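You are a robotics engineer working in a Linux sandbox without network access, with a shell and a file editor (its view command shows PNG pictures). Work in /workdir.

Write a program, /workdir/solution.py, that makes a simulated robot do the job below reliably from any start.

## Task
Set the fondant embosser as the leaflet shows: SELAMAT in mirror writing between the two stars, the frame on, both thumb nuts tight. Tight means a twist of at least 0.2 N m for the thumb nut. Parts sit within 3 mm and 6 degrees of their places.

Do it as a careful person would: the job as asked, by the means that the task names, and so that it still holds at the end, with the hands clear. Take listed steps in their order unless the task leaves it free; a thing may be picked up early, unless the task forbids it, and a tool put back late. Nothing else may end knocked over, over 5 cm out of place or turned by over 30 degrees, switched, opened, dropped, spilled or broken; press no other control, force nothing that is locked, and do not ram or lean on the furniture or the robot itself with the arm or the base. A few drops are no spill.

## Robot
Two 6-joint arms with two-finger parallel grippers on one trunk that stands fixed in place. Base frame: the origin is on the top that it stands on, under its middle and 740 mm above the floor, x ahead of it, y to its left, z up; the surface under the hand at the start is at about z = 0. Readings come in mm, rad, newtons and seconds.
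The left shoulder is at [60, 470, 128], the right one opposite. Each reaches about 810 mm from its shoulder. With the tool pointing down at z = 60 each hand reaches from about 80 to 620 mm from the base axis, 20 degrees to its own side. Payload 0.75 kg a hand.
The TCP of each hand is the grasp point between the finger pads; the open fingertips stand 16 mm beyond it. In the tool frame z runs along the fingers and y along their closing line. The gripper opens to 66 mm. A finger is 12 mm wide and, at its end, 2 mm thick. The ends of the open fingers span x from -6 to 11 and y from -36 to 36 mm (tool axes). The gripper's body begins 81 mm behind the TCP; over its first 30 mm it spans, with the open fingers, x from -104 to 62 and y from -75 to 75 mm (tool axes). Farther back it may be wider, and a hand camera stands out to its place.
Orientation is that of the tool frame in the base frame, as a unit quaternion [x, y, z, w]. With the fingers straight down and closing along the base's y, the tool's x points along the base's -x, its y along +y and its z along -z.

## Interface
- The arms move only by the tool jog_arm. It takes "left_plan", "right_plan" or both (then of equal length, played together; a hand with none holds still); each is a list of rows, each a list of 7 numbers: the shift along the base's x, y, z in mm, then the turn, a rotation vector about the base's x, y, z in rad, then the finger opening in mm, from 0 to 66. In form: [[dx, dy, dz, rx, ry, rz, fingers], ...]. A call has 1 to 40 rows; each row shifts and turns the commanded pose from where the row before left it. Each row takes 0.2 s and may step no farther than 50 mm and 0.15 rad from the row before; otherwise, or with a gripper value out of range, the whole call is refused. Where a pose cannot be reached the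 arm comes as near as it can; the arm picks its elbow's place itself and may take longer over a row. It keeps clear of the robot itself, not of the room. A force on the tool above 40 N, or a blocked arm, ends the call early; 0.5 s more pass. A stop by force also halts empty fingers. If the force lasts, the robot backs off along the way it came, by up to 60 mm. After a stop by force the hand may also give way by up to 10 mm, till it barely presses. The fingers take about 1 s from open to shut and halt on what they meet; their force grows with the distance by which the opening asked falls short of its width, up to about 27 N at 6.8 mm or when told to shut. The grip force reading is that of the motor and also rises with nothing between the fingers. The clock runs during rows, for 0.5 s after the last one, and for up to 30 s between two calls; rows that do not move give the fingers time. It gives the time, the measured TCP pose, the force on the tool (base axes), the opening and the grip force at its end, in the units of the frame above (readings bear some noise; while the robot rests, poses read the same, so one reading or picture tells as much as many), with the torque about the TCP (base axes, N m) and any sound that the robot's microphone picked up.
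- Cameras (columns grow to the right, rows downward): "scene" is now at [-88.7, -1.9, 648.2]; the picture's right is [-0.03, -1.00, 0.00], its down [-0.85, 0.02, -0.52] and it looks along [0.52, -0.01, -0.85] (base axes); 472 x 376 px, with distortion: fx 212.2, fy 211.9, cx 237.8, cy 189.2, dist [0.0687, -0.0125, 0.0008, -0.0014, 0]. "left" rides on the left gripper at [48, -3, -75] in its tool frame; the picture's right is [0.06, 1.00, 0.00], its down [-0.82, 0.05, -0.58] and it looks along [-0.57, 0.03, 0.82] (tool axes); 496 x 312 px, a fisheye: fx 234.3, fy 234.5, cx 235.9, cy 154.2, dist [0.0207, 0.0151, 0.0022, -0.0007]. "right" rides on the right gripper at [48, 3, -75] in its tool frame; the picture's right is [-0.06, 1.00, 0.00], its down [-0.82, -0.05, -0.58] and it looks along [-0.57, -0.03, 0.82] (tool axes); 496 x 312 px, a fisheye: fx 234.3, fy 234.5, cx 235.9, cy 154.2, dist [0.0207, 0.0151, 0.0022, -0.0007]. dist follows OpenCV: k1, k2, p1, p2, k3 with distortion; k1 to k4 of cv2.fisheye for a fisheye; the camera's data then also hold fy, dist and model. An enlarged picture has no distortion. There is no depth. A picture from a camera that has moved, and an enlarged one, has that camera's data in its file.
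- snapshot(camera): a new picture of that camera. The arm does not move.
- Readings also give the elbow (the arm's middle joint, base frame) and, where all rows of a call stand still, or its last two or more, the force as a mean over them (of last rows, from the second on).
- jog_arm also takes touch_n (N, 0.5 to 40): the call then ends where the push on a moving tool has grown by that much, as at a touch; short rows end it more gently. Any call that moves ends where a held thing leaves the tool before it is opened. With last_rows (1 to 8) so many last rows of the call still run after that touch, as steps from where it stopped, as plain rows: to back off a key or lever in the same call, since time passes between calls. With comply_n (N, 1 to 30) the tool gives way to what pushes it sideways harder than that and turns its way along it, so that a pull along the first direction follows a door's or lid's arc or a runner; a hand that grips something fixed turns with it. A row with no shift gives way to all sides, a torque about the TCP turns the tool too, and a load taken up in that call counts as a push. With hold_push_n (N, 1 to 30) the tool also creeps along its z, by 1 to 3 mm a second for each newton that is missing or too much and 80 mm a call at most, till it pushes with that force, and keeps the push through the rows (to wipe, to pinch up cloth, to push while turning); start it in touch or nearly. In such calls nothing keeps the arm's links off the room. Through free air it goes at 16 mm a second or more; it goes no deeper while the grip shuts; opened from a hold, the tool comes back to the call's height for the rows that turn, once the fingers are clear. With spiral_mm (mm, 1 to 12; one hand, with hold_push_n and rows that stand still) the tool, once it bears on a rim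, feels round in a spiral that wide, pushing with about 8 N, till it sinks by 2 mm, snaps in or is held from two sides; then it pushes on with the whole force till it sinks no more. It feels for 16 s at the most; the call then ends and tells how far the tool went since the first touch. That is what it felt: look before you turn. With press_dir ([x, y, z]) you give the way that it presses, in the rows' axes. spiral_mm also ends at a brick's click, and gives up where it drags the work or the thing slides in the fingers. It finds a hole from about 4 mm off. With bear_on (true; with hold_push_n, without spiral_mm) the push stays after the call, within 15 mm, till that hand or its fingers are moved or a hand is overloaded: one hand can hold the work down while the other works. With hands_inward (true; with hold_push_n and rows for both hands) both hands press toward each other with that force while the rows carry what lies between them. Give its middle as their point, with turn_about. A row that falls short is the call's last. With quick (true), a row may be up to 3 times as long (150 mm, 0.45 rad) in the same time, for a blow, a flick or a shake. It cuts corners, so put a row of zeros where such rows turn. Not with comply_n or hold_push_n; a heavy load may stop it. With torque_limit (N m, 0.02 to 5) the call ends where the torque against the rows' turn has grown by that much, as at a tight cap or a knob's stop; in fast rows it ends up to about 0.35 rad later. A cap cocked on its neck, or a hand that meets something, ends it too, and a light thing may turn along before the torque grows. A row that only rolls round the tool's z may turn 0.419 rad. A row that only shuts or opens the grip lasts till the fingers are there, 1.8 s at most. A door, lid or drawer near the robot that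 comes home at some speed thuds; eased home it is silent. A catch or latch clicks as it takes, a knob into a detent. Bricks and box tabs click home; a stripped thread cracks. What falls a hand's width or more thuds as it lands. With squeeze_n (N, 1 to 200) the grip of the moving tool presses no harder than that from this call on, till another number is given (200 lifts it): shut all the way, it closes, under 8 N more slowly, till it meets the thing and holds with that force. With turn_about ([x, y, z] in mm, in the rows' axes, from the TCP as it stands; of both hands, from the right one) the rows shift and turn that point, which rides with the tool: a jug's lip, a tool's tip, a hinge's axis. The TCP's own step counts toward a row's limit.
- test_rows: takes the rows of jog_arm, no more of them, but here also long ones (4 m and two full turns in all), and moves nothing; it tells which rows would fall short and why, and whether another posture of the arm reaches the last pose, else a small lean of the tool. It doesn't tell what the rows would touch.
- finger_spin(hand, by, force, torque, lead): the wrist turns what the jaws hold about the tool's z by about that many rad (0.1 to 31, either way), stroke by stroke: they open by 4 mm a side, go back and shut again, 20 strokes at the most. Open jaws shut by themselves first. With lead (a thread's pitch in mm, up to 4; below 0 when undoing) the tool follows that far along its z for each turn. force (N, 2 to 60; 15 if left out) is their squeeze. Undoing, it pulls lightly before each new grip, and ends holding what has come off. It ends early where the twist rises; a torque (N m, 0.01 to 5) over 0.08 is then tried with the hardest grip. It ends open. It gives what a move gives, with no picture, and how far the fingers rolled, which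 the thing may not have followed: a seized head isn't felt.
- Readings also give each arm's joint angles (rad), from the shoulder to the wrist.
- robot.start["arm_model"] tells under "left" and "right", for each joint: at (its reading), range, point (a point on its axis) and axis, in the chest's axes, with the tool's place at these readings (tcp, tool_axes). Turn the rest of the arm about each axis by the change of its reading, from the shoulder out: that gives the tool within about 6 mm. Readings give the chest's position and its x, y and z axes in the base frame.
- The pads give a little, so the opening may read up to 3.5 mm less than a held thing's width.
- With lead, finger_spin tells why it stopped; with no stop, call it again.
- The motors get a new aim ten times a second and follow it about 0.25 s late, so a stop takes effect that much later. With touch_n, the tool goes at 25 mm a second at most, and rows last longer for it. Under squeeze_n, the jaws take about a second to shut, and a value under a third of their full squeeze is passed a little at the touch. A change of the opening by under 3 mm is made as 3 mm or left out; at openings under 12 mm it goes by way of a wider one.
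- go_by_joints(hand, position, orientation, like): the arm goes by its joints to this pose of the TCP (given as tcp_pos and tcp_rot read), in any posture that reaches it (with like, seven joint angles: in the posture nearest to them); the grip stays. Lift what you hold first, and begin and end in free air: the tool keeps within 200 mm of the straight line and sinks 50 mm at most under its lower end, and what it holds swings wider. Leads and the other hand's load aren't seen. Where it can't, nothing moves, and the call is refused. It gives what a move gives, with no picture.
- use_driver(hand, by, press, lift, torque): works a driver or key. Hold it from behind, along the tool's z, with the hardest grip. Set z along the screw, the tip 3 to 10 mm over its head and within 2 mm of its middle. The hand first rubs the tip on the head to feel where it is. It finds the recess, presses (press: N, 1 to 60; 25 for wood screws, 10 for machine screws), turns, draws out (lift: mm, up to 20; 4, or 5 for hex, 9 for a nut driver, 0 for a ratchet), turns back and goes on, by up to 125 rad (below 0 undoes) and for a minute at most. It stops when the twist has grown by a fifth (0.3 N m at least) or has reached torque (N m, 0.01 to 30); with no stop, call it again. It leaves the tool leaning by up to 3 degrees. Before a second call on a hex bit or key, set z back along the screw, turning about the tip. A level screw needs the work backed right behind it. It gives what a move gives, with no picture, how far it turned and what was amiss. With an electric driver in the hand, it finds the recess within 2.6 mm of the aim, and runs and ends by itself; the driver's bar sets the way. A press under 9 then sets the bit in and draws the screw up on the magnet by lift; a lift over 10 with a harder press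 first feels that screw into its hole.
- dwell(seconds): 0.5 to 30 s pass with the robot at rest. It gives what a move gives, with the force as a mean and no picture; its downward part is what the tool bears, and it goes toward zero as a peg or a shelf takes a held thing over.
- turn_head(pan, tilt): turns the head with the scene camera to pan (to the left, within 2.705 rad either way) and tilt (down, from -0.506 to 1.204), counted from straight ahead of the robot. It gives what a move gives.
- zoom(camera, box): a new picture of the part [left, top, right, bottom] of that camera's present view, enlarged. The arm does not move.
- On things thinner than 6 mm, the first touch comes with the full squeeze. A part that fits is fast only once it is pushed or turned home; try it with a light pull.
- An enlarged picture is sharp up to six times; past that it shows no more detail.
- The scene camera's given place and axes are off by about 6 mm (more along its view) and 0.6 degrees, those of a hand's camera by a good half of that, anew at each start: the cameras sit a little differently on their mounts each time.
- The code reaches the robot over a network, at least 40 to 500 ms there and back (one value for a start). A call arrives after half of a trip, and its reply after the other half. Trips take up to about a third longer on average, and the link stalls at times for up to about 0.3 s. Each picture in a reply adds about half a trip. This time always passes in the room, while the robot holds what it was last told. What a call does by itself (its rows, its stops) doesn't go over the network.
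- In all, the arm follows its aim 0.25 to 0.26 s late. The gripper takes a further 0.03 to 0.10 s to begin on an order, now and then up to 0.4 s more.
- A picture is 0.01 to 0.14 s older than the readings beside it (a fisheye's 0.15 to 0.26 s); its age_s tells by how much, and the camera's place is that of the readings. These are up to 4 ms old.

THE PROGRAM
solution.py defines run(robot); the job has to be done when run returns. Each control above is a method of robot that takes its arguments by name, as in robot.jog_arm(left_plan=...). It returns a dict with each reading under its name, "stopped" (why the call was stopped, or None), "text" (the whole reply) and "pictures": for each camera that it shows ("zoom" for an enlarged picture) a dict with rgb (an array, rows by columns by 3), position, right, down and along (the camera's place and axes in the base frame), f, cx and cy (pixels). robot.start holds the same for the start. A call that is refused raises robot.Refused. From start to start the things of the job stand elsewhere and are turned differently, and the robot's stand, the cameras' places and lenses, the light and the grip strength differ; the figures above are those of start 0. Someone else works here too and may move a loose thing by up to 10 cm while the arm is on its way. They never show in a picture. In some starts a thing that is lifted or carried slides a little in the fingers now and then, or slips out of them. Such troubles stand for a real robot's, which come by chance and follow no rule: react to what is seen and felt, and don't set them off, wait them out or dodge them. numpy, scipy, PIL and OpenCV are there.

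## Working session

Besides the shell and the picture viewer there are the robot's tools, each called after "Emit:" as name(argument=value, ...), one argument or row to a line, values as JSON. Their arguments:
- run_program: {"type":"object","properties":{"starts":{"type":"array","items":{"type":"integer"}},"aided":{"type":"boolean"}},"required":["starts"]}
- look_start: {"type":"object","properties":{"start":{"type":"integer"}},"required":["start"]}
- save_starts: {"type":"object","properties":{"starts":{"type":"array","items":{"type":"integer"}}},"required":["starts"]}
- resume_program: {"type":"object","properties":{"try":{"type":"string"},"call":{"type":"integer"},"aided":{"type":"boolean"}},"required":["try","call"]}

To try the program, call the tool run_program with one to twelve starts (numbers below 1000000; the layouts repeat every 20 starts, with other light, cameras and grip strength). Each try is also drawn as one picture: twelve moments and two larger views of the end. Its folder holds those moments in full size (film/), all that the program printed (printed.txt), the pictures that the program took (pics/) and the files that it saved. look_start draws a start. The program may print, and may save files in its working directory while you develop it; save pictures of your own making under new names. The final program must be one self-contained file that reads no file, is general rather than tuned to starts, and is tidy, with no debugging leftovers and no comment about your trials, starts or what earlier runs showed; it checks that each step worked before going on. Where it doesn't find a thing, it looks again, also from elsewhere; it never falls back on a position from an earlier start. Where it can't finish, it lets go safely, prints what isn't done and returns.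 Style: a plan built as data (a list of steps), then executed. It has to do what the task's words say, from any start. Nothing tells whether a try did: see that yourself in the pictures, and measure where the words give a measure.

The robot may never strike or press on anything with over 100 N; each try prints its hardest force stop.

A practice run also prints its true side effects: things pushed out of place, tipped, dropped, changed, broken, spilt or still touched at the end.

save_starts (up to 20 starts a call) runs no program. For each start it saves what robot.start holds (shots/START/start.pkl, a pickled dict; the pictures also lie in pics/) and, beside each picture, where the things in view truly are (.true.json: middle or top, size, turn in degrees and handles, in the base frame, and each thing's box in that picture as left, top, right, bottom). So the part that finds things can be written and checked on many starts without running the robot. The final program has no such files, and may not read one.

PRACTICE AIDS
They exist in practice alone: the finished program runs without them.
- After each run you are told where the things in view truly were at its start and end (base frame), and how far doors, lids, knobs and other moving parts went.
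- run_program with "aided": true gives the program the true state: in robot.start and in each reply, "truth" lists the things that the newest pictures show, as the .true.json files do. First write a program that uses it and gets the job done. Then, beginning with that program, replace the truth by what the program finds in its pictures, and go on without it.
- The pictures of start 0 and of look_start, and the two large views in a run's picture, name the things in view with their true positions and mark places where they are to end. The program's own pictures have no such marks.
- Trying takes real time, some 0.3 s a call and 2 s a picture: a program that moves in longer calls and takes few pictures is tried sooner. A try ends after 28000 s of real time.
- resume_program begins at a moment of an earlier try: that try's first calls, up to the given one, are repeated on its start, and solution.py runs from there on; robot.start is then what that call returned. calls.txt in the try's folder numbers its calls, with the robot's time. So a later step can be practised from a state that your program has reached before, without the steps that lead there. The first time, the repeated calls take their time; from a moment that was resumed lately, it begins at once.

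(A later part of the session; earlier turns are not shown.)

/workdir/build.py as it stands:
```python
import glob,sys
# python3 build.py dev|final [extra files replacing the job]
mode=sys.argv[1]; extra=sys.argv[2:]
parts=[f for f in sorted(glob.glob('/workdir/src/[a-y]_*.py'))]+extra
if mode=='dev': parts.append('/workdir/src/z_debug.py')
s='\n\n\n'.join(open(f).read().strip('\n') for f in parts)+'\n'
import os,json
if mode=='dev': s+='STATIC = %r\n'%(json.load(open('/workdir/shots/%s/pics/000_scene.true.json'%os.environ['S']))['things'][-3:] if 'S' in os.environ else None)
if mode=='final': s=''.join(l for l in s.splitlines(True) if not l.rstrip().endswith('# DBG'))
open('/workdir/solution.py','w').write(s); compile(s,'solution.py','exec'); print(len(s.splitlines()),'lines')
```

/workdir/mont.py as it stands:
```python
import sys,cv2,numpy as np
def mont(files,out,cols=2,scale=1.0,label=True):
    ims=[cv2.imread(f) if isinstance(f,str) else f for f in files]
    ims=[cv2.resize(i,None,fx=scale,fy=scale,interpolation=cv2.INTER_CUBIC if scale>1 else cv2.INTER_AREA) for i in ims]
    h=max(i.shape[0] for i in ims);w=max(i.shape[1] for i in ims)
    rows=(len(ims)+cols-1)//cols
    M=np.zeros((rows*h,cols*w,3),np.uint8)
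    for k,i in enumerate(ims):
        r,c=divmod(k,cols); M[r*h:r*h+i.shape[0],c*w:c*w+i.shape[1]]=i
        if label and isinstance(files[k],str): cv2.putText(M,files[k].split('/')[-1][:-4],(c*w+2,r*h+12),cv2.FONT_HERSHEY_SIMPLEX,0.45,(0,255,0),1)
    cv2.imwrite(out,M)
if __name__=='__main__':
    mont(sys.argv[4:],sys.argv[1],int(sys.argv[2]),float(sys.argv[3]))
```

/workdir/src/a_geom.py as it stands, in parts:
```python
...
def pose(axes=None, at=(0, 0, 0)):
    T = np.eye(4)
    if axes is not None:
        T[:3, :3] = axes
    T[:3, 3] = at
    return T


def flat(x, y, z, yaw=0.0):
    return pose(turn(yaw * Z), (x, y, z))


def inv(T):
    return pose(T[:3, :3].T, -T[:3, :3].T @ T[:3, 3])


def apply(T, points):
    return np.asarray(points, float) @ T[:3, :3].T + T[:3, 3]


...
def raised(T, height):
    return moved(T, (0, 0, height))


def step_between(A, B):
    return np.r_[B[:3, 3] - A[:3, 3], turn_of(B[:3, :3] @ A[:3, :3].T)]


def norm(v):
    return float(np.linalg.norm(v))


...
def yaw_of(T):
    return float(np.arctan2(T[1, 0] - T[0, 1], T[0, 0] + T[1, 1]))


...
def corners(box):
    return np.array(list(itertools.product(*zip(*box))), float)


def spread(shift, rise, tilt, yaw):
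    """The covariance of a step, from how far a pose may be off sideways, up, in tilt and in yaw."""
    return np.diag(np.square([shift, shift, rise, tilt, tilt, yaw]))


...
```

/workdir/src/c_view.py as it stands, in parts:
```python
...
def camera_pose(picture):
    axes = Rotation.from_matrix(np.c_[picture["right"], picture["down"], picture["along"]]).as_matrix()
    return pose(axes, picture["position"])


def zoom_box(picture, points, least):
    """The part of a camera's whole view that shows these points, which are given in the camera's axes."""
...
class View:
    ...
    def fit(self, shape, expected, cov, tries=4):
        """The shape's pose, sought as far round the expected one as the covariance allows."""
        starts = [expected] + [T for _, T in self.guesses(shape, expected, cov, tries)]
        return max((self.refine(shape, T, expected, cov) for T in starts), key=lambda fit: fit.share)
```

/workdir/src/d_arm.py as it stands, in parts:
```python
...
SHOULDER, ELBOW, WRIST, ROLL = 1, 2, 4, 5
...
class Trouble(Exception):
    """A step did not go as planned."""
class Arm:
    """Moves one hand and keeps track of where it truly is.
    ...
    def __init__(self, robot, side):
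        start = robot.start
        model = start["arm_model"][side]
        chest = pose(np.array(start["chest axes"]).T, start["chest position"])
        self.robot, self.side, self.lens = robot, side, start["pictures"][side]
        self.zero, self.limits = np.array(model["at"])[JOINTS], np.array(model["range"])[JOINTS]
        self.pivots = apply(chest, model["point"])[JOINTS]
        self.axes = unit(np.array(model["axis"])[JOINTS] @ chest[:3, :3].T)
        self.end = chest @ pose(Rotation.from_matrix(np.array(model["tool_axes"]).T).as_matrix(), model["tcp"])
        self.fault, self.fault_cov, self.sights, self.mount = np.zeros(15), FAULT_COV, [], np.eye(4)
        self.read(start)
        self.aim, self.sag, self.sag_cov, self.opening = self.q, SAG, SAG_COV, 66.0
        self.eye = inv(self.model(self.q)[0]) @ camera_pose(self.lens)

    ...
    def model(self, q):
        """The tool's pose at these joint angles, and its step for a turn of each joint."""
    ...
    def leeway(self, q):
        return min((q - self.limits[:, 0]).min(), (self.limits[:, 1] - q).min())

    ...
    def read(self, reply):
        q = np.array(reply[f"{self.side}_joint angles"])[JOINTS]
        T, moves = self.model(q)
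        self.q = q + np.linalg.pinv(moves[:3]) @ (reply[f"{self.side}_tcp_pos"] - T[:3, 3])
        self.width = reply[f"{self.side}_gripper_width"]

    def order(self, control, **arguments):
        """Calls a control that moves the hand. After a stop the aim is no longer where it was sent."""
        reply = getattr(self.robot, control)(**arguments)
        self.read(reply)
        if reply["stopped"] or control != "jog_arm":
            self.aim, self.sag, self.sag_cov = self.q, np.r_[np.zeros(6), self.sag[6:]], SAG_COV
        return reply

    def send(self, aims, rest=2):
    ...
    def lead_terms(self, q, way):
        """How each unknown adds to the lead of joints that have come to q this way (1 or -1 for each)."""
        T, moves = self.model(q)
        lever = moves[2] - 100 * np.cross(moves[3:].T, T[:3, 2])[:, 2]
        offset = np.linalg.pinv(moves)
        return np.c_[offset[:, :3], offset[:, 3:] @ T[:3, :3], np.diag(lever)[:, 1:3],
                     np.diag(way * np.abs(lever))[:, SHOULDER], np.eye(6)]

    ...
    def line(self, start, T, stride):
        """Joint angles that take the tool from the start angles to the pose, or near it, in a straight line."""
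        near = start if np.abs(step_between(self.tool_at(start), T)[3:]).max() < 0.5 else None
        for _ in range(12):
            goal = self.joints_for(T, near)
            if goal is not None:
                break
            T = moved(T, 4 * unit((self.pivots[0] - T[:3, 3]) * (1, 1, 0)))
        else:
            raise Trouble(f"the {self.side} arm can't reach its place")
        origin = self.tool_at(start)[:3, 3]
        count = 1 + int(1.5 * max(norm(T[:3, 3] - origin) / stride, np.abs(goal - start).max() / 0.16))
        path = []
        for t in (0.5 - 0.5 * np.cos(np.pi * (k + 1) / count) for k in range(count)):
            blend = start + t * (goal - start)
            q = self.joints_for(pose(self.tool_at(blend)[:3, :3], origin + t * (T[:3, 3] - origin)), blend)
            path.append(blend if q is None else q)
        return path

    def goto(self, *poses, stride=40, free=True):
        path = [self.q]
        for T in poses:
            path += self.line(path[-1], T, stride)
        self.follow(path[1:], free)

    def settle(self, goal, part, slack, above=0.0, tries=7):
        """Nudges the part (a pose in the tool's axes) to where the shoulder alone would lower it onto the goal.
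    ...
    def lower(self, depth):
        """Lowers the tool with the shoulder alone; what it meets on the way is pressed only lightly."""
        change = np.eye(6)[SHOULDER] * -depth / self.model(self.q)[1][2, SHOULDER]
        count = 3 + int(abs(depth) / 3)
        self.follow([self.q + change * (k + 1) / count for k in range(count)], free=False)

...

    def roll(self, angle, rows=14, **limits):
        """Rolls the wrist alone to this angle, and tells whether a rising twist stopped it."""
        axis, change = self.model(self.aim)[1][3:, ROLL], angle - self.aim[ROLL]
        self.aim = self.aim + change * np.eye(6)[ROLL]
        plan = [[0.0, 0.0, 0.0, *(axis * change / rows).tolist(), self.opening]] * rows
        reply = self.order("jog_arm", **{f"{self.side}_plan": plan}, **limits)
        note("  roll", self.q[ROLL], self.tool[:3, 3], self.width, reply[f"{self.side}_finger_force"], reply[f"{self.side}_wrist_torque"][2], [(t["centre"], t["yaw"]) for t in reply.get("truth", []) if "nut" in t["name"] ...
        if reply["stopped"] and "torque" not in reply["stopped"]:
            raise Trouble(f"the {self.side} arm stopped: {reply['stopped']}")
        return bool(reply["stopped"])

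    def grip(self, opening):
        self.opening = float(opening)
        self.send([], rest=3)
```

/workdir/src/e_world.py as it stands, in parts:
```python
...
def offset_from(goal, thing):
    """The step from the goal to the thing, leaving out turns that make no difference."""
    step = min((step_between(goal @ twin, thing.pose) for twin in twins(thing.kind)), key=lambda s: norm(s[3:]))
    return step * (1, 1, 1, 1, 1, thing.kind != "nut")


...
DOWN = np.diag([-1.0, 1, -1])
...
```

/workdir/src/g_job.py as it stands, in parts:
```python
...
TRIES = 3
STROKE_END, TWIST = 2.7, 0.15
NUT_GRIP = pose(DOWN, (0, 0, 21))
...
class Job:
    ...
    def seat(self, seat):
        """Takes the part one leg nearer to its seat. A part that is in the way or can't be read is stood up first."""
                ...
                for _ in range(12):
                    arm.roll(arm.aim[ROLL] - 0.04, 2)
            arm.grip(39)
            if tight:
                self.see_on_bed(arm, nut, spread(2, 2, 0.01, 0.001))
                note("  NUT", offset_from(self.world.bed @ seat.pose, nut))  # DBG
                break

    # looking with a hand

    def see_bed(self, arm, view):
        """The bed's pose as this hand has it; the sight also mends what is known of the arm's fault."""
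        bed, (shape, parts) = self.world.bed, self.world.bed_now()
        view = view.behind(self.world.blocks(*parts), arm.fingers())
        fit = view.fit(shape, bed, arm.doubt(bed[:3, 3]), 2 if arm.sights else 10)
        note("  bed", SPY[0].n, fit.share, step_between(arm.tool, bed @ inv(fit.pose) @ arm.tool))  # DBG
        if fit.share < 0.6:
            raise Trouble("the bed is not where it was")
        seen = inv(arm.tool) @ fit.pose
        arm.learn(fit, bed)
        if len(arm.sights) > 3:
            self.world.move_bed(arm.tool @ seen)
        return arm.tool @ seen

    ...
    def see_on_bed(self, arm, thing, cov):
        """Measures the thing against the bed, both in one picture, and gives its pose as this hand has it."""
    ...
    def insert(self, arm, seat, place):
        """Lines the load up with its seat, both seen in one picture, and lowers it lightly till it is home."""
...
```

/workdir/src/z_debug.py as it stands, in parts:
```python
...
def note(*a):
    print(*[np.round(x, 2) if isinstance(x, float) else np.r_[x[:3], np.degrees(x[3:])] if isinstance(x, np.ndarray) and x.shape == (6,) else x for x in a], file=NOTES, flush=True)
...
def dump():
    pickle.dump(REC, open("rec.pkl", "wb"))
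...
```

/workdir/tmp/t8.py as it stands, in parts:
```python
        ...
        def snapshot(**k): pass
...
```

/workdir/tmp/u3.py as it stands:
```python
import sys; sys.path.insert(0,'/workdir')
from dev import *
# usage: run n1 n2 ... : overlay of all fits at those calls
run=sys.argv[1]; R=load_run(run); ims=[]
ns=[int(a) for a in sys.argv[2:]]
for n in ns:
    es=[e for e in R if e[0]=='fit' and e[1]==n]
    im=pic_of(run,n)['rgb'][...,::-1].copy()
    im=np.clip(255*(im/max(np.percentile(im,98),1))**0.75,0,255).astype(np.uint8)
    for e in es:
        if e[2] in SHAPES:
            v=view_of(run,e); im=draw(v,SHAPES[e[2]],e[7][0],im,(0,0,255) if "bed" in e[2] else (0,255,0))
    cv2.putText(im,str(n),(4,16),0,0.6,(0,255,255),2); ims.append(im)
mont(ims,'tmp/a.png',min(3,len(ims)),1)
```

Emit:
resume_program(
  try="024_start2",
  call=608,
  aided=true,
)

```text
start 2: the program ran to its end; ended at 1310 s after 27 calls; force stops 0; side effects: embosser nut1 is still touched; picture: runs/025_start2/film.png
truly, at the start (base frame, mm): star tile middle [207.0, 235.0, 26.0], turned -110.0 degrees; letter t tile middle [203.0, -130.0, 26.0], turned -67.0 degrees; letter a tile middle [345.0, 225.0, 26.0], turned -87.0 degrees; letter m tile middle [345.0, -195.0, 26.0], turned -93.0 degrees; letter a tile middle [177.0, 8.0, 26.0], turned -79.0 degrees; letter l tile middle [213.0, -279.0, 26.0], turned 128.0 degrees; letter e tile middle [401.0, 367.0, 26.0], turned 108.0 degrees; letter s tile middle [281.0, 374.0, 26.0], turned -116.0 degrees; star tile middle [449.0, -349.0, 26.0], turned 142.0 degrees; clamp frame middle [425.0, 15.0, 28.0], turned -90.0 degrees; thumb nut middle [425.0, -195.0, 24.0], turned 180.0 degrees; thumb nut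 middle [428.0, -240.0, 24.0], turned 3.0 degrees; embosser bed middle [305.0, 15.0, 34.0], turned -90.0 degrees; embosser work board middle [325.0, 15.0, 12.0], turned -90.0 degrees; fondant embosser leaflet middle [605.0, 60.0, 133.0], turned -87.0 degrees
truly, at the end (base frame, mm): star tile middle [304.0, 114.0, 38.0], turned -90.0 degrees; letter t tile middle [305.0, 89.0, 38.0], turned -90.0 degrees; letter a tile middle [305.0, 16.0, 38.0], turned -91.0 degrees; letter m tile middle [304.0, 40.0, 38.0], turned -90.0 degrees; letter a tile middle [305.0, 64.0, 38.0], turned -90.0 degrees; letter l tile middle [304.0, -9.0, 38.0], turned -89.0 degrees; letter e tile middle [305.0, -33.0, 38.0], turned -90.0 degrees; letter s tile middle [305.0, -58.0, 38.0], turned -90.0 degrees; star tile middle [304.0, -82.0, 38.0], turned -90.0 degrees; clamp frame middle [305.0, 17.0, 35.0], turned -90.0 degrees; thumb nut middle [305.0, 154.0, 49.0], turned 159.0 degrees; thumb nut middle [305.0, -122.0, 55.0], turned 45.0 degrees; embosser bed middle [305.0, 16.0, 34.0], turned -90.0 degrees; embosser work board middle [325.0, 15.0, 12.0], turned -90.0 degrees; fondant embosser leaflet middle [605.0, 60.0, 133.0], turned -87.0 degrees
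down [306.0, -127.7, 67.4] [-0.5, -2.6, 4.7]
down [306.5, -127.3, 60.7] [1.4, 1.9, 3.9]
down [306.4, -126.6, 57.1] [0.7, -0.2, 6.9]
calls 27 pictures 3 cpu 0
```

```bash
cd /workdir; cat runs/025_start2/notes.txt | cut -c1-150 | sed 's/\.0\b//g' | head -120
```

```text
CALL 1 snapshot {'camera': 'left'} taken
CALL 2 snapshot {'camera': 'right'} taken
CALL 3 snapshot {'camera': 'scene'} taken
  roll 1.3 [ 305.4 -128.1   67.6] 25.8 32.5 -0.03 [([305, -122, 55], -77)]
  roll 0.01 [ 306.  -128.8   67.6] 25.8 33.4 0 [([305, -122, 55], -3)]
  roll -1.29 [ 306.3 -129.1   67.7] 25.8 33.2 -0.05 [([305, -122, 55], 72)]
  roll -2.68 [ 307.1 -128.3   66.9] 25.6 32.9 0.02 [([305, -122, 55], 153)]
  roll 2.69 [ 305.9 -127.4   61.5] 38.7 0 0.01 [([305, -122, 55], 154)]
  roll 1.3 [ 304.6 -127.9   60.4] 23.6 33 0.02 [([305, -122, 55], -126)]
  roll 0.01 [ 305.5 -129.4   60.3] 23.6 33.6 -0.05 [([305, -122, 55], -52)]
  roll -1.29 [ 306.7 -129.5   60.6] 23.6 33.1 0.02 [([305, -122, 55], 23)]
  roll -2.68 [ 307.8 -127.7   59.3] 23.4 33.9 -0.01 [([305, -122, 55], 103)]
  roll 2.69 [ 306.  -126.8   57.2] 39.4 0.1 -0.01 [([305, -122, 55], 103)]
  roll 1.3 [ 304.  -127.3   56.7] 22.9 33.1 -0.03 [([305, -122, 55], -179)]
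  roll 0 [ 305.2 -129.6   56.4] 22.6 33.1 -0.07 [([305, -122, 55], -108)]
  roll -1.27 [ 307.  -129.7   56.4] 22.5 33.1 -0.08 [([305, -122, 55], -35)]
  roll -2.68 [ 308.2 -128.    56.4] 22.3 33.5 -0.03 [([305, -122, 55], 44)]
  roll 2.68 [ 309.4 -130.    56.6] 39.3 0.1 0.11 [([305, -122, 55], 45)]
```

```bash
cd /workdir
python3 - <<'E'
p='src/d_arm.py'; s=open(p).read()
a=s.index("    def roll(self"); b=s.index("    def grip(self")
s=s[:a]+'''    def relax(self):
        """Takes friction's part out of the shoulder's lead, so that the arm won't creep while the wrist rolls."""
        aim = self.aim.copy()
        aim[SHOULDER] = self.q[SHOULDER] + self.lead_terms(self.q, np.zeros(6))[SHOULDER] @ self.sag
        self.send([aim], rest=0)

    @property
    def rolled(self):
        """The angle that the wrist is sent to, counted the way that a nut in the fingers tightens."""
        return self.handed * self.aim[ROLL]

    def roll(self, angle, rows=14, **limits):
        """Rolls the wrist alone to this angle, and tells whether a rising twist stopped it."""
        axis, change = self.model(self.aim)[0][:3, 2], angle - self.rolled
        self.aim = self.aim + self.handed * change * np.eye(6)[ROLL]
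        plan = [[0.0, 0.0, 0.0, *(axis * change / rows).tolist(), self.opening]] * rows
        reply = self.order("jog_arm", **{f"{self.side}_plan": plan}, **limits)
        note("  roll", self.rolled, self.tool[:3, 3], self.width, reply[f"{self.side}_finger_force"], self.twist, [(t["centre"], t["yaw"]) for t in reply.get("truth", []) if "nut" in t["name"] and norm(t["centre"] - self.tool[:3, 3]) < 50])  # DBG
        if reply["stopped"] and "torque" not in reply["stopped"]:
            raise Trouble(f"the {self.side} arm stopped: {reply['stopped']}")
        return bool(reply["stopped"])

    def twist_home(self, wanted):
        """Rolls on in small steps till the twist has grown to what is wanted or the fingers slip; gives the twist."""
        twists = [0.0]
        while len(twists) < 16 and sum(twist > 0.6 * wanted for twist in twists) < 6 and self.leeway(self.aim) > 0.08:
            self.roll(self.rolled + 0.04, 2)
            twists.append(self.twist)
            if np.mean(twists[-2:]) > wanted:
                break
        return max(np.convolve(twists, (0.5, 0.5)))

'''+s[b:]
s=s.replace('''        self.width = reply[f"{self.side}_gripper_width"]
''','''        self.width, self.twist = reply[f"{self.side}_gripper_width"], -T[:3, 2] @ reply[f"{self.side}_wrist_torque"]
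''')
s=s.replace('''        self.fault, self.fault_cov, self.sights, self.mount''','''        self.handed = np.sign(self.axes[ROLL] @ self.end[:3, 2])
        self.fault, self.fault_cov, self.sights, self.mount''')
open(p,'w').write(s)

p='src/g_job.py'; s=open(p).read()
a=s.index("        for _ in range(12):\n            arm.roll(STROKE_END)"); b=s.index("    # looking with a hand")
s=s[:a]+'''        twist = 0
        for _ in range(14):
            if twist < TWIST_ENOUGH:
                arm.relax()
                arm.roll(-STROKE_END)
            seen = self.see_on_bed(arm, nut, spread(2, 2, 0.01, 0.001))
            height = offset_from(self.world.bed @ seat.pose, nut)[2]
            tool = flat(*seen[:3, 3], yaw_of(arm.tool @ inv(NUT_GRIP))) @ NUT_GRIP
            note("  NUT", height, twist, step_between(arm.tool, tool))  # DBG
            if twist >= TWIST_ENOUGH:
                if height > 1.5:
                    raise Trouble("the nut jams above the frame")
                return
            if norm(arm.tool[:3, 3] - tool[:3, 3]) > 8:
                arm.goto(raised(tool, 2), stride=10)
            arm.settle(tool, np.eye(4), (0.8, 1.2, 0.025, 1), tries=5)
            arm.grip(0)
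            arm.lower(1)
            if arm.roll(STROKE_END, 14 if height > 2 else 40, torque_limit=0.15):
                twist = arm.twist_home(TWIST_WANTED)
            arm.grip(39)
        raise Trouble("the nut doesn't get tight")

'''+s[b:]
s=s.replace("STROKE_END, TWIST = 2.7, 0.15","STROKE_END, TWIST_WANTED, TWIST_ENOUGH = 2.7, 0.34, 0.26")
open(p,'w').write(s)
E
S=2 python3 build.py dev; grep -n "" runs/024_start2/calls.txt | sed -n '487,489p'
```

```text
1361 lines
487:487 1030.5 s jog_arm
488:488 1030.7 s zoom
489:489 1033.2 s jog_arm
```

Emit:
resume_program(
  try="023_start2",
  call=425,
  aided=true,
)

```text
start 2: the program ran to its end; ended at 1302 s after 209 calls; force stops 0; side effects: none; picture: runs/026_start2/film.png
truly, at the start (base frame, mm): star tile middle [207.0, 235.0, 26.0], turned -110.0 degrees; letter t tile middle [203.0, -130.0, 26.0], turned -67.0 degrees; letter a tile middle [345.0, 225.0, 26.0], turned -87.0 degrees; letter m tile middle [345.0, -195.0, 26.0], turned -93.0 degrees; letter a tile middle [177.0, 8.0, 26.0], turned -79.0 degrees; letter l tile middle [213.0, -279.0, 26.0], turned 128.0 degrees; letter e tile middle [401.0, 367.0, 26.0], turned 108.0 degrees; letter s tile middle [281.0, 374.0, 26.0], turned -116.0 degrees; star tile middle [449.0, -349.0, 26.0], turned 142.0 degrees; clamp frame middle [425.0, 15.0, 28.0], turned -90.0 degrees; thumb nut middle [425.0, -195.0, 24.0], turned 180.0 degrees; thumb nut middle [428.0, -240.0, 24.0], turned 3.0 degrees; embosser bed middle [305.0, 15.0, 34.0], turned -90.0 degrees; embosser work board middle [325.0, 15.0, 12.0], turned -90.0 degrees; fondant embosser leaflet middle [605.0, 60.0, 133.0], turned -87.0 degrees
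truly, at the end (base frame, mm): star tile middle [305.0, 113.0, 38.0], turned -90.0 degrees; letter t tile middle [305.0, 88.0, 38.0], turned -90.0 degrees; letter a tile middle [305.0, 15.0, 38.0], turned -91.0 degrees; letter m tile middle [305.0, 39.0, 38.0], turned -90.0 degrees; letter a tile middle [305.0, 63.0, 38.0], turned -90.0 degrees; letter l tile middle [305.0, -10.0, 38.0], turned -89.0 degrees; letter e tile middle [305.0, -34.0, 38.0], turned -90.0 degrees; letter s tile middle [305.0, -59.0, 38.0], turned -90.0 degrees; star tile middle [305.0, -83.0, 38.0], turned -90.0 degrees; clamp frame middle [305.0, 16.0, 35.0], turned -90.0 degrees; thumb nut middle [305.0, 153.0, 49.0], turned 162.0 degrees; thumb nut middle [305.0, -123.0, 49.0], turned -5.0 degrees
tighten the left thumb nut: the bed is not where it was
The embosser is set.
calls 209 pictures 38 cpu 13
```

```bash
cd /workdir; sed -n '19,240p' runs/026_start2/notes.txt | grep -v "^  see\|settle\|^  bed\|roll -2.[67]" | cut -c1-130 | sed 's/\.0\b//g' | head -120
```

```text
STEP survey the row of tiles 29 968.6
CALL 31 snapshot {'camera': 'scene'} taken
STEP tighten the left thumb nut 31 974.3
  NUT 0.22 0 [  0.67   3.89 -26.14   1.35   1.02  -0.  ]
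  roll 2.7 [306.64 152.33  59.96] 25.1 32.8 0.08 [([305, 153, 49], -163)]
  NUT 0.03 0 [ 0.26 -0.11  3.21 -0.29 -1.01  0.  ]
STOPPED 53 jog_arm stopped in row 5 (left hand): the torque grew by the amount asked; the commanded pose is now the measured one
  roll -2.09 [306.34 154.58  59.8 ] 25.1 33.4 -0.22 [([305, 153, 49], 173)]
  roll -2.05 [306.45 154.59  59.8 ] 25.1 32.6 0.23 [([305, 153, 49], 173)]
  roll -2.01 [306.47 154.52  59.8 ] 25.1 32.8 0.19 [([305, 153, 49], 171)]
  roll -1.97 [306.49 154.45  59.7 ] 25.1 32.7 0.19 [([305, 153, 49], 170)]
  roll -1.93 [306.51 154.39  59.6 ] 25.1 32.7 0.25 [([305, 153, 49], 168)]
  roll -1.89 [306.53 154.33  59.59] 25.2 33.1 0.23 [([305, 153, 49], 166)]
  roll -1.85 [306.45 154.34  59.59] 25.2 33.3 0.37 [([305, 153, 49], 165)]
  roll -1.81 [306.48 154.28  59.58] 25.2 33.1 0.38 [([305, 153, 49], 163)]
TROUBLE the bed is not where it was
STEP free_hands both hands 62 1032
STEP survey the parts 64 1038.7
CALL 65 snapshot {'camera': 'scene'} taken
STEP tighten the left thumb nut 65 1038.7
  NUT -0.28 0 [ -1.08   4.3  -29.56  -0.14   1.8    0.  ]
STOPPED 75 jog_arm stopped in row 3 (left hand): the torque grew by the amount asked; the commanded pose is now the measured one
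  roll -2.41 [305.85 153.89  59.01] 25.1 33.9 -0.16 [([305, 153, 49], 162)]
  roll -2.37 [305.85 153.89  59.11] 25.1 32.6 0.23 [([305, 153, 49], 162)]
  roll -2.33 [305.86 153.82  59.02] 25.2 32.9 0.36 [([305, 153, 49], 162)]
  roll -2.29 [305.86 153.56  58.71] 25.2 33.1 0.39 [([305, 153, 49], 162)]
  NUT 0.01 0.38 [-0.57 -0.02  1.44  0.22 -0.54  0.  ]
STEP seat the right thumb nut 80 1062
leg nut right True [ 428. -240.   14.] tilt 0 [ 306.15 -122.92   39.  ] lean 0 27
  width 25.6
  OFF [ 0.6   0.85 24.59 -0.3   0.17  0.7 ] 24.7
  OFF [ 0.05 -0.63 10.61 -0.24 -1.65  0.06] 11.06
  SEATED [ 1.16 -0.41  6.76 -0.04 -1.35 -0.  ]
STEP tighten the right thumb nut 104 1105.2
  NUT 6.5 0 [ 4.79  4.28 -8.47  3.25 -1.7  -0.  ]
  roll 2.7 [ 307.22 -121.4    65.2 ] 25.1 33.3 -0.02 [([305, -123, 54], 66)]
  NUT 6.11 0 [-0.94  0.68  0.35 -0.76  1.37 -0.  ]
  roll 2.7 [ 307.12 -121.53   63.52] 25.1 32.5 0.02 [([305, -123, 53], 125)]
  NUT 5.16 0 [-0.44  0.18  1.33 -0.93  1.1   0.  ]
  roll 2.7 [ 307.06 -121.62   61.79] 25.1 32.8 -0.01 [([305, -123, 52], -174)]
  NUT 4.58 0 [-1.36  1.91  2.35 -0.42  1.23 -0.  ]
  roll 2.7 [ 307.03 -121.92   65.32] 25.2 33.4 0.02 [([305, -123, 51], -116)]
  NUT 3.76 0 [ 0.5   0.01 -1.63 -0.99  1.12  0.  ]
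  roll 2.7 [ 307.19 -122.16   61.48] 25.1 32.6 -0 [([305, -123, 51], -56)]
  NUT 2.72 0 [-0.11  0.18  1.04 -0.74  0.94  0.  ]
  roll 2.7 [ 306.95 -122.67   61.12] 25.1 32.4 0 [([305, -123, 50], 5)]
  NUT 1.74 0 [ 0.4   0.07  1.43 -0.64  1.05 -0.  ]
  roll 2.7 [ 307.34 -121.69   59.22] 25.1 33.1 0.06 [([305, -123, 49], 65)]
  NUT 0.94 0 [-1.75 -1.15 -0.14 -0.86  1.2   0.  ]
STOPPED 195 jog_arm stopped in row 8 (right hand): the torque grew by the amount asked; the commanded pose is now the measured one
  roll -1.61 [ 308.39 -123.19   61.14] 25.1 33.2 -0.15 [([305, -123, 49], 11)]
  roll -1.57 [ 308.39 -123.19   61.14] 25.1 33.2 0.16 [([305, -123, 49], 10)]
  roll -1.53 [ 308.39 -123.2    61.14] 25.1 33.7 0.2 [([305, -123, 49], 8)]
  roll -1.49 [ 308.29 -123.19   61.06] 25.1 33.4 0.23 [([305, -123, 49], 6)]
  roll -1.45 [ 308.29 -123.2    61.06] 25.1 32.8 0.2 [([305, -123, 49], 4)]
  roll -1.41 [ 308.28 -123.11   60.96] 25.1 33 0.26 [([305, -123, 49], 2)]
  roll -1.37 [ 308.28 -123.12   60.96] 25.1 32.7 0.24 [([305, -123, 49], 0)]
  roll -1.33 [ 308.28 -123.2    60.99] 25.1 32.9 0.3 [([305, -123, 49], -1)]
  roll -1.29 [ 308.28 -123.21   60.99] 25.2 33.2 0.3 [([305, -123, 49], -3)]
  roll -1.25 [ 308.28 -123.23   60.98] 25.2 33.1 0.37 [([305, -123, 49], -5)]
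  NUT 0.66 0.34 [-0.18 -0.16  0.1  -0.32  0.64  0.  ]
STEP survey the finished embosser 206 1293.2
CALL 209 snapshot {'camera': 'scene'} taken
```

```bash
cd /workdir; grep "^  bed" runs/026_start2/notes.txt | awk '{printf "%s:%s ", $2,$3}'; python3 tmp/u3.py 026_start2 62 80 206
```

```text
11:0.75 13:0.73 15:0.74 18:0.69 22:0.77 24:0.78 26:0.75 29:0.78 36:0.7 45:0.77 62:0.59 70:0.72 80:0.76 94:0.79 102:0.8 104:0.77 107:0.72 120:0.71 132:0.7 144:0.73 156:0.69 168:0.72 175:0.71 187:0.74 206:0.79 
```

View /workdir/tmp/a.png

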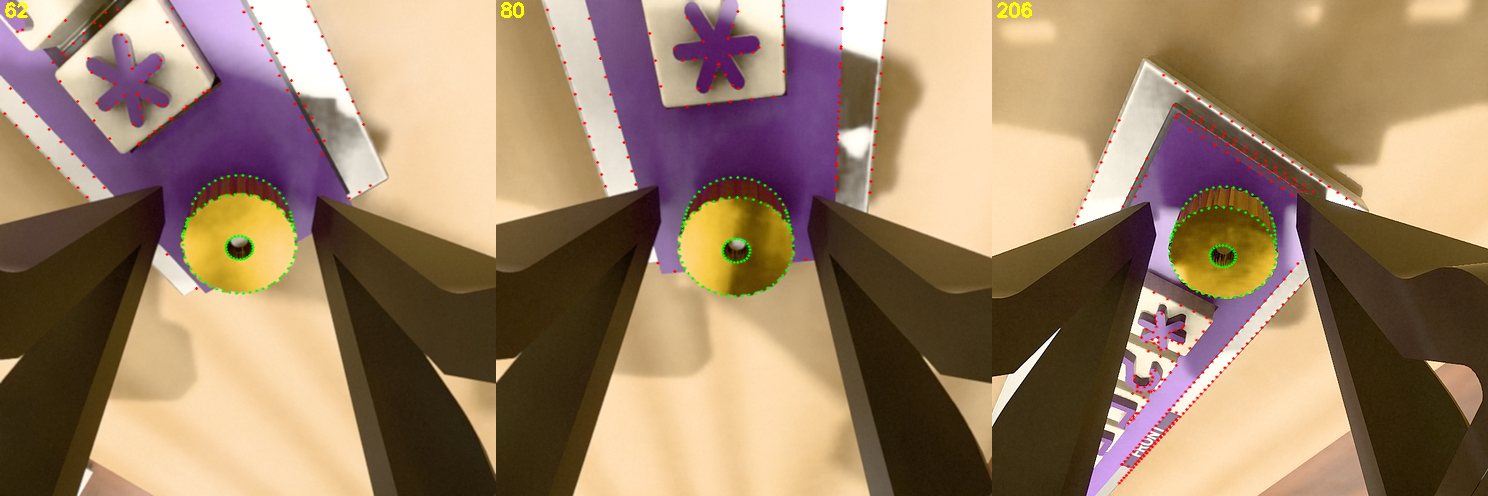

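```bash
cd /workdir; sed -i 's/        if fit.share < 0.6:\n            raise Trouble("the bed/XX/' src/g_job.py; python3 - <<'E'
p='src/g_job.py'; s=open(p).read()
s=s.replace('''        if fit.share < 0.6:
            raise Trouble("the bed''','''        if fit.share < (0.5 if len(arm.sights) > 3 else 0.6):
            raise Trouble("the bed''')
open(p,'w').write(s)
E
cat > tmp/x2.py <<'E'
def run(robot):
    import pickle
    arms=[Arm(robot,s) for s in ('left','right')]
    for a in arms: a.goto(flat(300, np.sign(a.pivots[0][1]) * 390, 300) @ pose(DOWN))
    out={'start':{k:v for k,v in robot.start.items()}}
    r=robot.snapshot(camera='scene'); out['snap']=r['pictures']['scene']; lens=out['snap']; out['truth']=robot.start['truth']
    cam=camera_pose(lens)
    def box(x0,x1,y,z=14): return zoom_box(lens,apply(inv(cam),corners(((x0,-y,z),(x1,y,z)))),0)
    b=box(130,540,540); out['wide']=robot.zoom(camera='scene',box=b)['pictures']['zoom']
    out['mid']=robot.zoom(camera='scene',box=box(230,500,270))['pictures']['zoom']
    l,t,r,bt=box(110,560,490,20); out['grid']=[]
    for top in np.linspace(t,bt-63,2):
        for left in np.linspace(l,r-79,5):
            out['grid'].append(robot.zoom(camera='scene',box=[int(left),int(top),int(left)+79,int(top)+63])['pictures']['zoom'])
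    note(b,l,t,r,bt)
    pickle.dump(out,open('grid.pkl','wb'))
E
python3 build.py dev tmp/x2.py
```

```text
1379 lines
```

Emit:
run_program(
  starts=[23,25,26,27,28,30,34,37],
  aided=true,
)

```text
start 23: the program ran to its end; ended at 12 s after 15 calls; force stops 0; side effects: none; picture: runs/027_start23/film.png
truly, at the start (base frame, mm): star tile middle [230.0, 279.0, 26.0], turned -94.0 degrees; letter t tile middle [162.0, -291.0, 20.0], turned -117.0 degrees; letter a tile middle [372.0, -38.0, 26.0], turned 179.0 degrees; letter m tile middle [312.0, -243.0, 26.0], turned 110.0 degrees; letter a tile middle [182.0, 22.0, 26.0], turned -135.0 degrees; letter l tile middle [273.0, -362.0, 26.0], turned -111.0 degrees; letter e tile middle [347.0, 187.0, 26.0], turned -77.0 degrees; letter s tile middle [501.0, 231.0, 10.0], turned -5.0 degrees; star tile middle [353.0, -339.0, 26.0], turned -31.0 degrees; clamp frame middle [425.0, -35.0, 28.0], turned -90.0 degrees; thumb nut middle [435.0, -223.0, 24.0], turned -10.0 degrees; thumb nut middle [425.0, -310.0, 24.0], turned 180.0 degrees; embosser bed middle [305.0, -35.0, 34.0], turned -90.0 degrees; embosser work board middle [325.0, -35.0, 12.0], turned -90.0 degrees; fondant embosser leaflet middle [626.0, -64.0, 133.0], turned -80.0 degrees
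truly, at the end (base frame, mm): star tile middle [230.0, 279.0, 26.0], turned -94.0 degrees; letter t tile middle [162.0, -291.0, 20.0], turned -117.0 degrees; letter a tile middle [372.0, -38.0, 26.0], turned 179.0 degrees; letter m tile middle [312.0, -243.0, 26.0], turned 110.0 degrees; letter a tile middle [182.0, 22.0, 26.0], turned -135.0 degrees; letter l tile middle [273.0, -362.0, 26.0], turned -111.0 degrees; letter e tile middle [347.0, 187.0, 26.0], turned -77.0 degrees; letter s tile middle [501.0, 231.0, 10.0], turned -5.0 degrees; star tile middle [353.0, -339.0, 26.0], turned -31.0 degrees; clamp frame middle [425.0, -35.0, 28.0], turned -90.0 degrees; thumb nut middle [435.0, -223.0, 24.0], turned -10.0 degrees; thumb nut middle [425.0, -310.0, 24.0], turned 180.0 degrees
calls 15 pictures 13 cpu 0

start 25: the program ran to its end; ended at 8 s after 15 calls; force stops 0; side effects: none; picture: runs/027_start25/film.png
truly, at the start (base frame, mm): star tile middle [242.0, 301.0, 26.0], turned 173.0 degrees; letter t tile middle [186.0, -279.0, 26.0], turned -146.0 degrees; letter a tile middle [371.0, 36.0, 26.0], turned -173.0 degrees; letter m tile middle [315.0, -249.0, 26.0], turned 8.0 degrees; letter a tile middle [158.0, 130.0, 19.0], turned 77.0 degrees; letter l tile middle [212.0, -383.0, 26.0], turned 150.0 degrees; letter e tile middle [289.0, 265.0, 26.0], turned 93.0 degrees; letter s tile middle [322.0, 217.0, 26.0], turned 56.0 degrees; star tile middle [288.0, -390.0, 26.0], turned -28.0 degrees; clamp frame middle [425.0, -35.0, 28.0], turned -90.0 degrees; thumb nut middle [425.0, -245.0, 24.0], turned 180.0 degrees; thumb nut middle [425.0, -310.0, 24.0], turned 180.0 degrees; embosser bed middle [305.0, -35.0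, 34.0], turned -90.0 degrees; embosser work board middle [325.0, -35.0, 12.0], turned -90.0 degrees; fondant embosser leaflet middle [612.0, -69.0, 133.0], turned -95.0 degrees
truly, at the end (base frame, mm): star tile middle [242.0, 301.0, 26.0], turned 173.0 degrees; letter t tile middle [186.0, -279.0, 26.0], turned -146.0 degrees; letter a tile middle [371.0, 36.0, 26.0], turned -173.0 degrees; letter m tile middle [315.0, -249.0, 26.0], turned 8.0 degrees; letter a tile middle [158.0, 130.0, 19.0], turned 77.0 degrees; letter l tile middle [212.0, -383.0, 26.0], turned 150.0 degrees; letter e tile middle [289.0, 265.0, 26.0], turned 93.0 degrees; letter s tile middle [322.0, 217.0, 26.0], turned 56.0 degrees; star tile middle [288.0, -390.0, 26.0], turned -28.0 degrees; clamp frame middle [425.0, -35.0, 28.0], turned -90.0 degrees; thumb nut middle [425.0, -245.0, 24.0], turned 180.0 degrees; thumb nut middle [425.0, -310.0, 24.0], turned 180.0 degrees
calls 15 pictures 13 cpu 0

start 26: the program ran to its end; ended at 9 s after 15 calls; force stops 0; side effects: none; picture: runs/027_start26/film.png
truly, at the start (base frame, mm): star tile middle [230.0, 154.0, 26.0], turned 67.0 degrees; letter t tile middle [143.0, -322.0, 10.0], turned -145.0 degrees; letter a tile middle [372.0, 154.0, 26.0], turned 105.0 degrees; letter m tile middle [368.0, -247.0, 26.0], turned -173.0 degrees; letter a tile middle [145.0, 161.0, 10.0], turned 52.0 degrees; letter l tile middle [228.0, -359.0, 26.0], turned -70.0 degrees; letter e tile middle [460.0, 203.0, 26.0], turned -29.0 degrees; letter s tile middle [333.0, 302.0, 26.0], turned -75.0 degrees; star tile middle [316.0, -333.0, 26.0], turned -138.0 degrees; clamp frame middle [425.0, -35.0, 28.0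], turned -90.0 degrees; thumb nut middle [425.0, -245.0, 24.0], turned 180.0 degrees; thumb nut middle [425.0, -310.0, 24.0], turned 180.0 degrees; embosser bed middle [305.0, -35.0, 34.0], turned -90.0 degrees; embosser work board middle [325.0, -35.0, 12.0], turned -90.0 degrees; fondant embosser leaflet middle [628.0, -102.0, 133.0], turned -86.0 degrees
truly, at the end (base frame, mm): star tile middle [230.0, 154.0, 26.0], turned 67.0 degrees; letter t tile middle [143.0, -322.0, 10.0], turned -145.0 degrees; letter a tile middle [372.0, 154.0, 26.0], turned 105.0 degrees; letter m tile middle [368.0, -247.0, 26.0], turned -173.0 degrees; letter a tile middle [145.0, 161.0, 10.0], turned 52.0 degrees; letter l tile middle [228.0, -359.0, 26.0], turned -70.0 degrees; letter e tile middle [460.0, 203.0, 26.0], turned -29.0 degrees; letter s tile middle [333.0, 302.0, 26.0], turned -75.0 degrees; star tile middle [316.0, -333.0, 26.0], turned -138.0 degrees; clamp frame middle [425.0, -35.0, 28.0], turned -90.0 degrees; thumb nut middle [425.0, -245.0, 24.0], turned 180.0 degrees; thumb nut middle [425.0, -310.0, 24.0], turned 180.0 degrees
calls 15 pictures 13 cpu 0

start 27: the program ran to its end; ended at 11 s after 15 calls; force stops 0; side effects: none; picture: runs/027_start27/film.png
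truly, at the start (base frame, mm): star tile middle [145.0, 148.0, 10.0], turned 156.0 degrees; letter t tile middle [157.0, -271.0, 19.0], turned 81.0 degrees; letter a tile middle [388.0, 153.0, 26.0], turned -28.0 degrees; letter m tile middle [316.0, -240.0, 26.0], turned 81.0 degrees; letter a tile middle [201.0, -61.0, 26.0], turned -125.0 degrees; letter l tile middle [141.0, 28.0, 10.0], turned -39.0 degrees; letter e tile middle [289.0, 271.0, 26.0], turned -170.0 degrees; letter s tile middle [451.0, 257.0, 26.0], turned 154.0 degrees; star tile middle [301.0, -340.0, 26.0], turned 90.0 degrees; clamp frame middle [425.0, -35.0, 28.0], turned -90.0 degrees; thumb nut middle [425.0, -245.0, 24.0], turned 180.0 degrees; thumb nut middle [431.0, -317.0, 24.0], turned 104.0 degrees; embosser bed middle [305.0, -35.0, 34.0], turned -90.0 degrees; embosser work board middle [325.0, -35.0, 12.0], turned -90.0 degrees; fondant embosser leaflet middle [596.0, 8.0, 133.0], turned -90.0 degrees
truly, at the end (base frame, mm): star tile middle [145.0, 148.0, 10.0], turned 156.0 degrees; letter t tile middle [157.0, -271.0, 19.0], turned 81.0 degrees; letter a tile middle [388.0, 153.0, 26.0], turned -28.0 degrees; letter m tile middle [316.0, -240.0, 26.0], turned 81.0 degrees; letter a tile middle [201.0, -61.0, 26.0], turned -125.0 degrees; letter l tile middle [141.0, 28.0, 10.0], turned -39.0 degrees; letter e tile middle [289.0, 271.0, 26.0], turned -170.0 degrees; letter s tile middle [451.0, 257.0, 26.0], turned 154.0 degrees; star tile middle [301.0, -340.0, 26.0], turned 90.0 degrees; clamp frame middle [425.0, -35.0, 28.0], turned -90.0 degrees; thumb nut middle [425.0, -245.0, 24.0], turned 180.0 degrees; thumb nut middle [431.0, -317.0, 24.0], turned 104.0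 degrees
calls 15 pictures 13 cpu 0

start 28: the program ran to its end; ended at 11 s after 15 calls; force stops 0; side effects: none; picture: runs/027_start28/film.png
truly, at the start (base frame, mm): star tile middle [225.0, 286.0, 26.0], turned -124.0 degrees; letter t tile middle [161.0, -298.0, 19.0], turned 90.0 degrees; letter a tile middle [345.0, 175.0, 26.0], turned -87.0 degrees; letter m tile middle [372.0, -252.0, 26.0], turned 82.0 degrees; letter a tile middle [182.0, 141.0, 26.0], turned 179.0 degrees; letter l tile middle [236.0, -38.0, 26.0], turned -175.0 degrees; letter e tile middle [466.0, 226.0, 26.0], turned -91.0 degrees; letter s tile middle [324.0, 232.0, 26.0], turned -97.0 degrees; star tile middle [377.0, -402.0, 26.0], turned 15.0 degrees; clamp frame middle [425.0, -35.0, 28.0], turned -90.0 degrees; thumb nut middle [425.0, -245.0, 24.0], turned 180.0 degrees; thumb nut middle [425.0, -310.0, 24.0], turned 180.0 degrees; embosser bed middle [305.0, -35.0, 34.0], turned -90.0 degrees; embosser work board middle [325.0, -35.0, 12.0], turned -90.0 degrees; fondant embosser leaflet middle [622.0, -103.0, 133.0], turned -94.0 degrees
truly, at the end (base frame, mm): star tile middle [225.0, 286.0, 26.0], turned -124.0 degrees; letter t tile middle [161.0, -298.0, 19.0], turned 90.0 degrees; letter a tile middle [345.0, 175.0, 26.0], turned -87.0 degrees; letter m tile middle [372.0, -252.0, 26.0], turned 82.0 degrees; letter a tile middle [182.0, 141.0, 26.0], turned 179.0 degrees; letter l tile middle [236.0, -38.0, 26.0], turned -175.0 degrees; letter e tile middle [466.0, 226.0, 26.0], turned -91.0 degrees; letter s tile middle [324.0, 232.0, 26.0], turned -97.0 degrees; star tile middle [377.0, -402.0, 26.0], turned 15.0 degrees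; clamp frame middle [425.0, -35.0, 28.0], turned -90.0 degrees; thumb nut middle [425.0, -245.0, 24.0], turned 180.0 degrees; thumb nut middle [425.0, -310.0, 24.0], turned 180.0 degrees
calls 15 pictures 13 cpu 0

start 30: the program ran to its end; ended at 11 s after 15 calls; force stops 0; side effects: none; picture: runs/027_start30/film.png
truly, at the start (base frame, mm): star tile middle [214.0, 88.0, 26.0], turned 114.0 degrees; letter t tile middle [159.0, -325.0, 10.0], turned 17.0 degrees; letter a tile middle [376.0, 164.0, 26.0], turned -109.0 degrees; letter m tile middle [345.0, -245.0, 26.0], turned -93.0 degrees; letter a tile middle [185.0, 284.0, 26.0], turned -68.0 degrees; letter l tile middle [205.0, -177.0, 26.0], turned 158.0 degrees; letter e tile middle [416.0, 238.0, 26.0], turned 131.0 degrees; letter s tile middle [352.0, 205.0, 26.0], turned 104.0 degrees; star tile middle [327.0, -407.0, 26.0], turned -157.0 degrees; clamp frame middle [425.0, -35.0, 28.0], turned -90.0 degrees; thumb nut middle [425.0, -245.0, 24.0], turned 180.0 degrees; thumb nut middle [440.0, -296.0, 24.0], turned 134.0 degrees; embosser bed middle [305.0, -35.0, 34.0], turned -90.0 degrees; embosser work board middle [325.0, -35.0, 12.0], turned -90.0 degrees; fondant embosser leaflet middle [613.0, -152.0, 133.0], turned -83.0 degrees
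truly, at the end (base frame, mm): star tile middle [214.0, 88.0, 26.0], turned 114.0 degrees; letter t tile middle [159.0, -325.0, 10.0], turned 17.0 degrees; letter a tile middle [376.0, 164.0, 26.0], turned -109.0 degrees; letter m tile middle [345.0, -245.0, 26.0], turned -93.0 degrees; letter a tile middle [185.0, 284.0, 26.0], turned -68.0 degrees; letter l tile middle [205.0, -177.0, 26.0], turned 158.0 degrees; letter e tile middle [416.0, 238.0, 26.0], turned 131.0 degrees; letter s tile middle [352.0, 205.0, 26.0], turned 104.0 degrees; star tile middle [327.0, -407.0, 26.0], turned -157.0 degrees; clamp frame middle [425.0, -35.0, 28.0], turned -90.0 degrees; thumb nut middle [425.0, -245.0, 24.0], turned 180.0 degrees; thumb nut middle [440.0, -296.0, 24.0], turned 134.0 degrees; fondant embosser leaflet middle [613.0, -152.0, 133.0], turned -83.0 degrees
calls 15 pictures 13 cpu 0

start 34: the program ran to its end; ended at 11 s after 15 calls; force stops 0; side effects: none; picture: runs/027_start34/film.png
truly, at the start (base frame, mm): star tile middle [159.0, 84.0, 19.0], turned -130.0 degrees; letter t tile middle [241.0, -396.0, 26.0], turned 16.0 degrees; letter a tile middle [345.0, 175.0, 26.0], turned -87.0 degrees; letter m tile middle [304.0, -249.0, 26.0], turned 167.0 degrees; letter a tile middle [204.0, 195.0, 26.0], turned -154.0 degrees; letter l tile middle [202.0, -321.0, 26.0], turned 42.0 degrees; letter e tile middle [444.0, 228.0, 26.0], turned 74.0 degrees; letter s tile middle [314.0, 293.0, 26.0], turned -146.0 degrees; star tile middle [287.0, -406.0, 26.0], turned -9.0 degrees; clamp frame middle [425.0, -35.0, 28.0], turned -90.0 degrees; thumb nut middle [425.0, -245.0, 24.0], turned 180.0 degrees; thumb nut middle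 [425.0, -310.0, 24.0], turned 180.0 degrees; embosser bed middle [305.0, -35.0, 34.0], turned -90.0 degrees; embosser work board middle [325.0, -35.0, 12.0], turned -90.0 degrees; fondant embosser leaflet middle [614.0, -136.0, 133.0], turned -93.0 degrees
truly, at the end (base frame, mm): star tile middle [159.0, 84.0, 19.0], turned -130.0 degrees; letter t tile middle [241.0, -396.0, 26.0], turned 16.0 degrees; letter a tile middle [345.0, 175.0, 26.0], turned -87.0 degrees; letter m tile middle [304.0, -249.0, 26.0], turned 167.0 degrees; letter a tile middle [204.0, 195.0, 26.0], turned -154.0 degrees; letter l tile middle [202.0, -321.0, 26.0], turned 42.0 degrees; letter e tile middle [444.0, 228.0, 26.0], turned 74.0 degrees; letter s tile middle [314.0, 293.0, 26.0], turned -146.0 degrees; star tile middle [287.0, -406.0, 26.0], turned -9.0 degrees; clamp frame middle [425.0, -35.0, 28.0], turned -90.0 degrees; thumb nut middle [425.0, -245.0, 24.0], turned 180.0 degrees; thumb nut middle [425.0, -310.0, 24.0], turned 180.0 degrees; embosser bed middle [305.0, -35.0, 34.0], turned -90.0 degrees
calls 15 pictures 13 cpu 0

start 37: the program ran to its end; ended at 13 s after 15 calls; force stops 0; side effects: none; picture: runs/027_start37/film.png
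truly, at the start (base frame, mm): star tile middle [177.0, 102.0, 26.0], turned 175.0 degrees; letter t tile middle [219.0, -22.0, 26.0], turned 82.0 degrees; letter a tile middle [301.0, 231.0, 26.0], turned 94.0 degrees; letter m tile middle [330.0, -176.0, 26.0], turned 179.0 degrees; letter a tile middle [234.0, 126.0, 26.0], turned -20.0 degrees; letter l tile middle [201.0, -161.0, 26.0], turned 38.0 degrees; letter e tile middle [506.0, 298.0, 10.0], turned 135.0 degrees; letter s tile middle [399.0, 374.0, 26.0], turned 55.0 degrees; star tile middle [442.0, -357.0, 26.0], turned 81.0 degrees; clamp frame middle [425.0, 15.0, 28.0], turned -90.0 degrees; thumb nut middle [429.0, -176.0, 24.0], turned -136.0 degrees; thumb nut middle [425.0, -241.0, 24.0], turned 60.0 degrees; embosser bed middle [305.0, 15.0, 34.0], turned -90.0 degrees; embosser work board middle [325.0, 15.0, 12.0], turned -90.0 degrees; fondant embosser leaflet middle [602.0, 54.0, 133.0], turned -94.0 degrees
truly, at the end (base frame, mm): star tile middle [177.0, 102.0, 26.0], turned 175.0 degrees; letter t tile middle [219.0, -22.0, 26.0], turned 82.0 degrees; letter a tile middle [301.0, 231.0, 26.0], turned 94.0 degrees; letter m tile middle [330.0, -176.0, 26.0], turned 179.0 degrees; letter a tile middle [234.0, 126.0, 26.0], turned -20.0 degrees; letter l tile middle [201.0, -161.0, 26.0], turned 38.0 degrees; letter e tile middle [506.0, 298.0, 10.0], turned 135.0 degrees; letter s tile middle [399.0, 374.0, 26.0], turned 55.0 degrees; star tile middle [442.0, -357.0, 26.0], turned 81.0 degrees; clamp frame middle [425.0, 15.0, 28.0], turned -90.0 degrees; thumb nut middle [429.0, -176.0, 24.0], turned -136.0 degrees; thumb nut middle [425.0, -241.0, 24.0], turned 60.0 degrees
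calls 15 pictures 13 cpu 0
```

```bash
cd /workdir; cat runs/027_start23/notes.txt; cat > tmp/s1.py <<'E'
import sys; sys.path.insert(0,'/workdir')
from dev import *
d=pickle.load(open('runs/027_start23/grid.pkl','rb'))
print(d['wide']['rgb'].shape,d['wide']['f'],d['mid']['f'],d['grid'][0]['f'], d['truth'][1], d['truth'][7], list(d['grid'][0]))
mont([p['rgb'][...,::-1] for p in d['grid']]+[d['wide']['rgb'][...,::-1],d['mid']['rgb'][...,::-1]],'tmp/a.png',5,0.8)
E
python3 tmp/s1.py
```

```text
CALL 3 snapshot {'camera': 'scene'} taken
[11, 119, 413, 267] 29 116 400 272
(376, 472, 3) 285.9 619.3 1426.0 {'name': 'letter t tile', 'centre': [162.0, -291.0, 20.0], 'size': [20.0, 34.0, 24.0], 'yaw': -117.0, 'tilt': 33, 'foot_top_z': [-1.0, 41.0]} {'name': 'letter s tile', 'centre': [501.0, 231.0, 10.0], 'size': [20.0, 34.0, 24.0], 'yaw': -5.0, 'tilt': 90, 'foot_top_z': [0.0, 20.0]} ['position', 'right', 'down', 'along', 'f', 'cx', 'cy', 'age_s', 'rgb']
```

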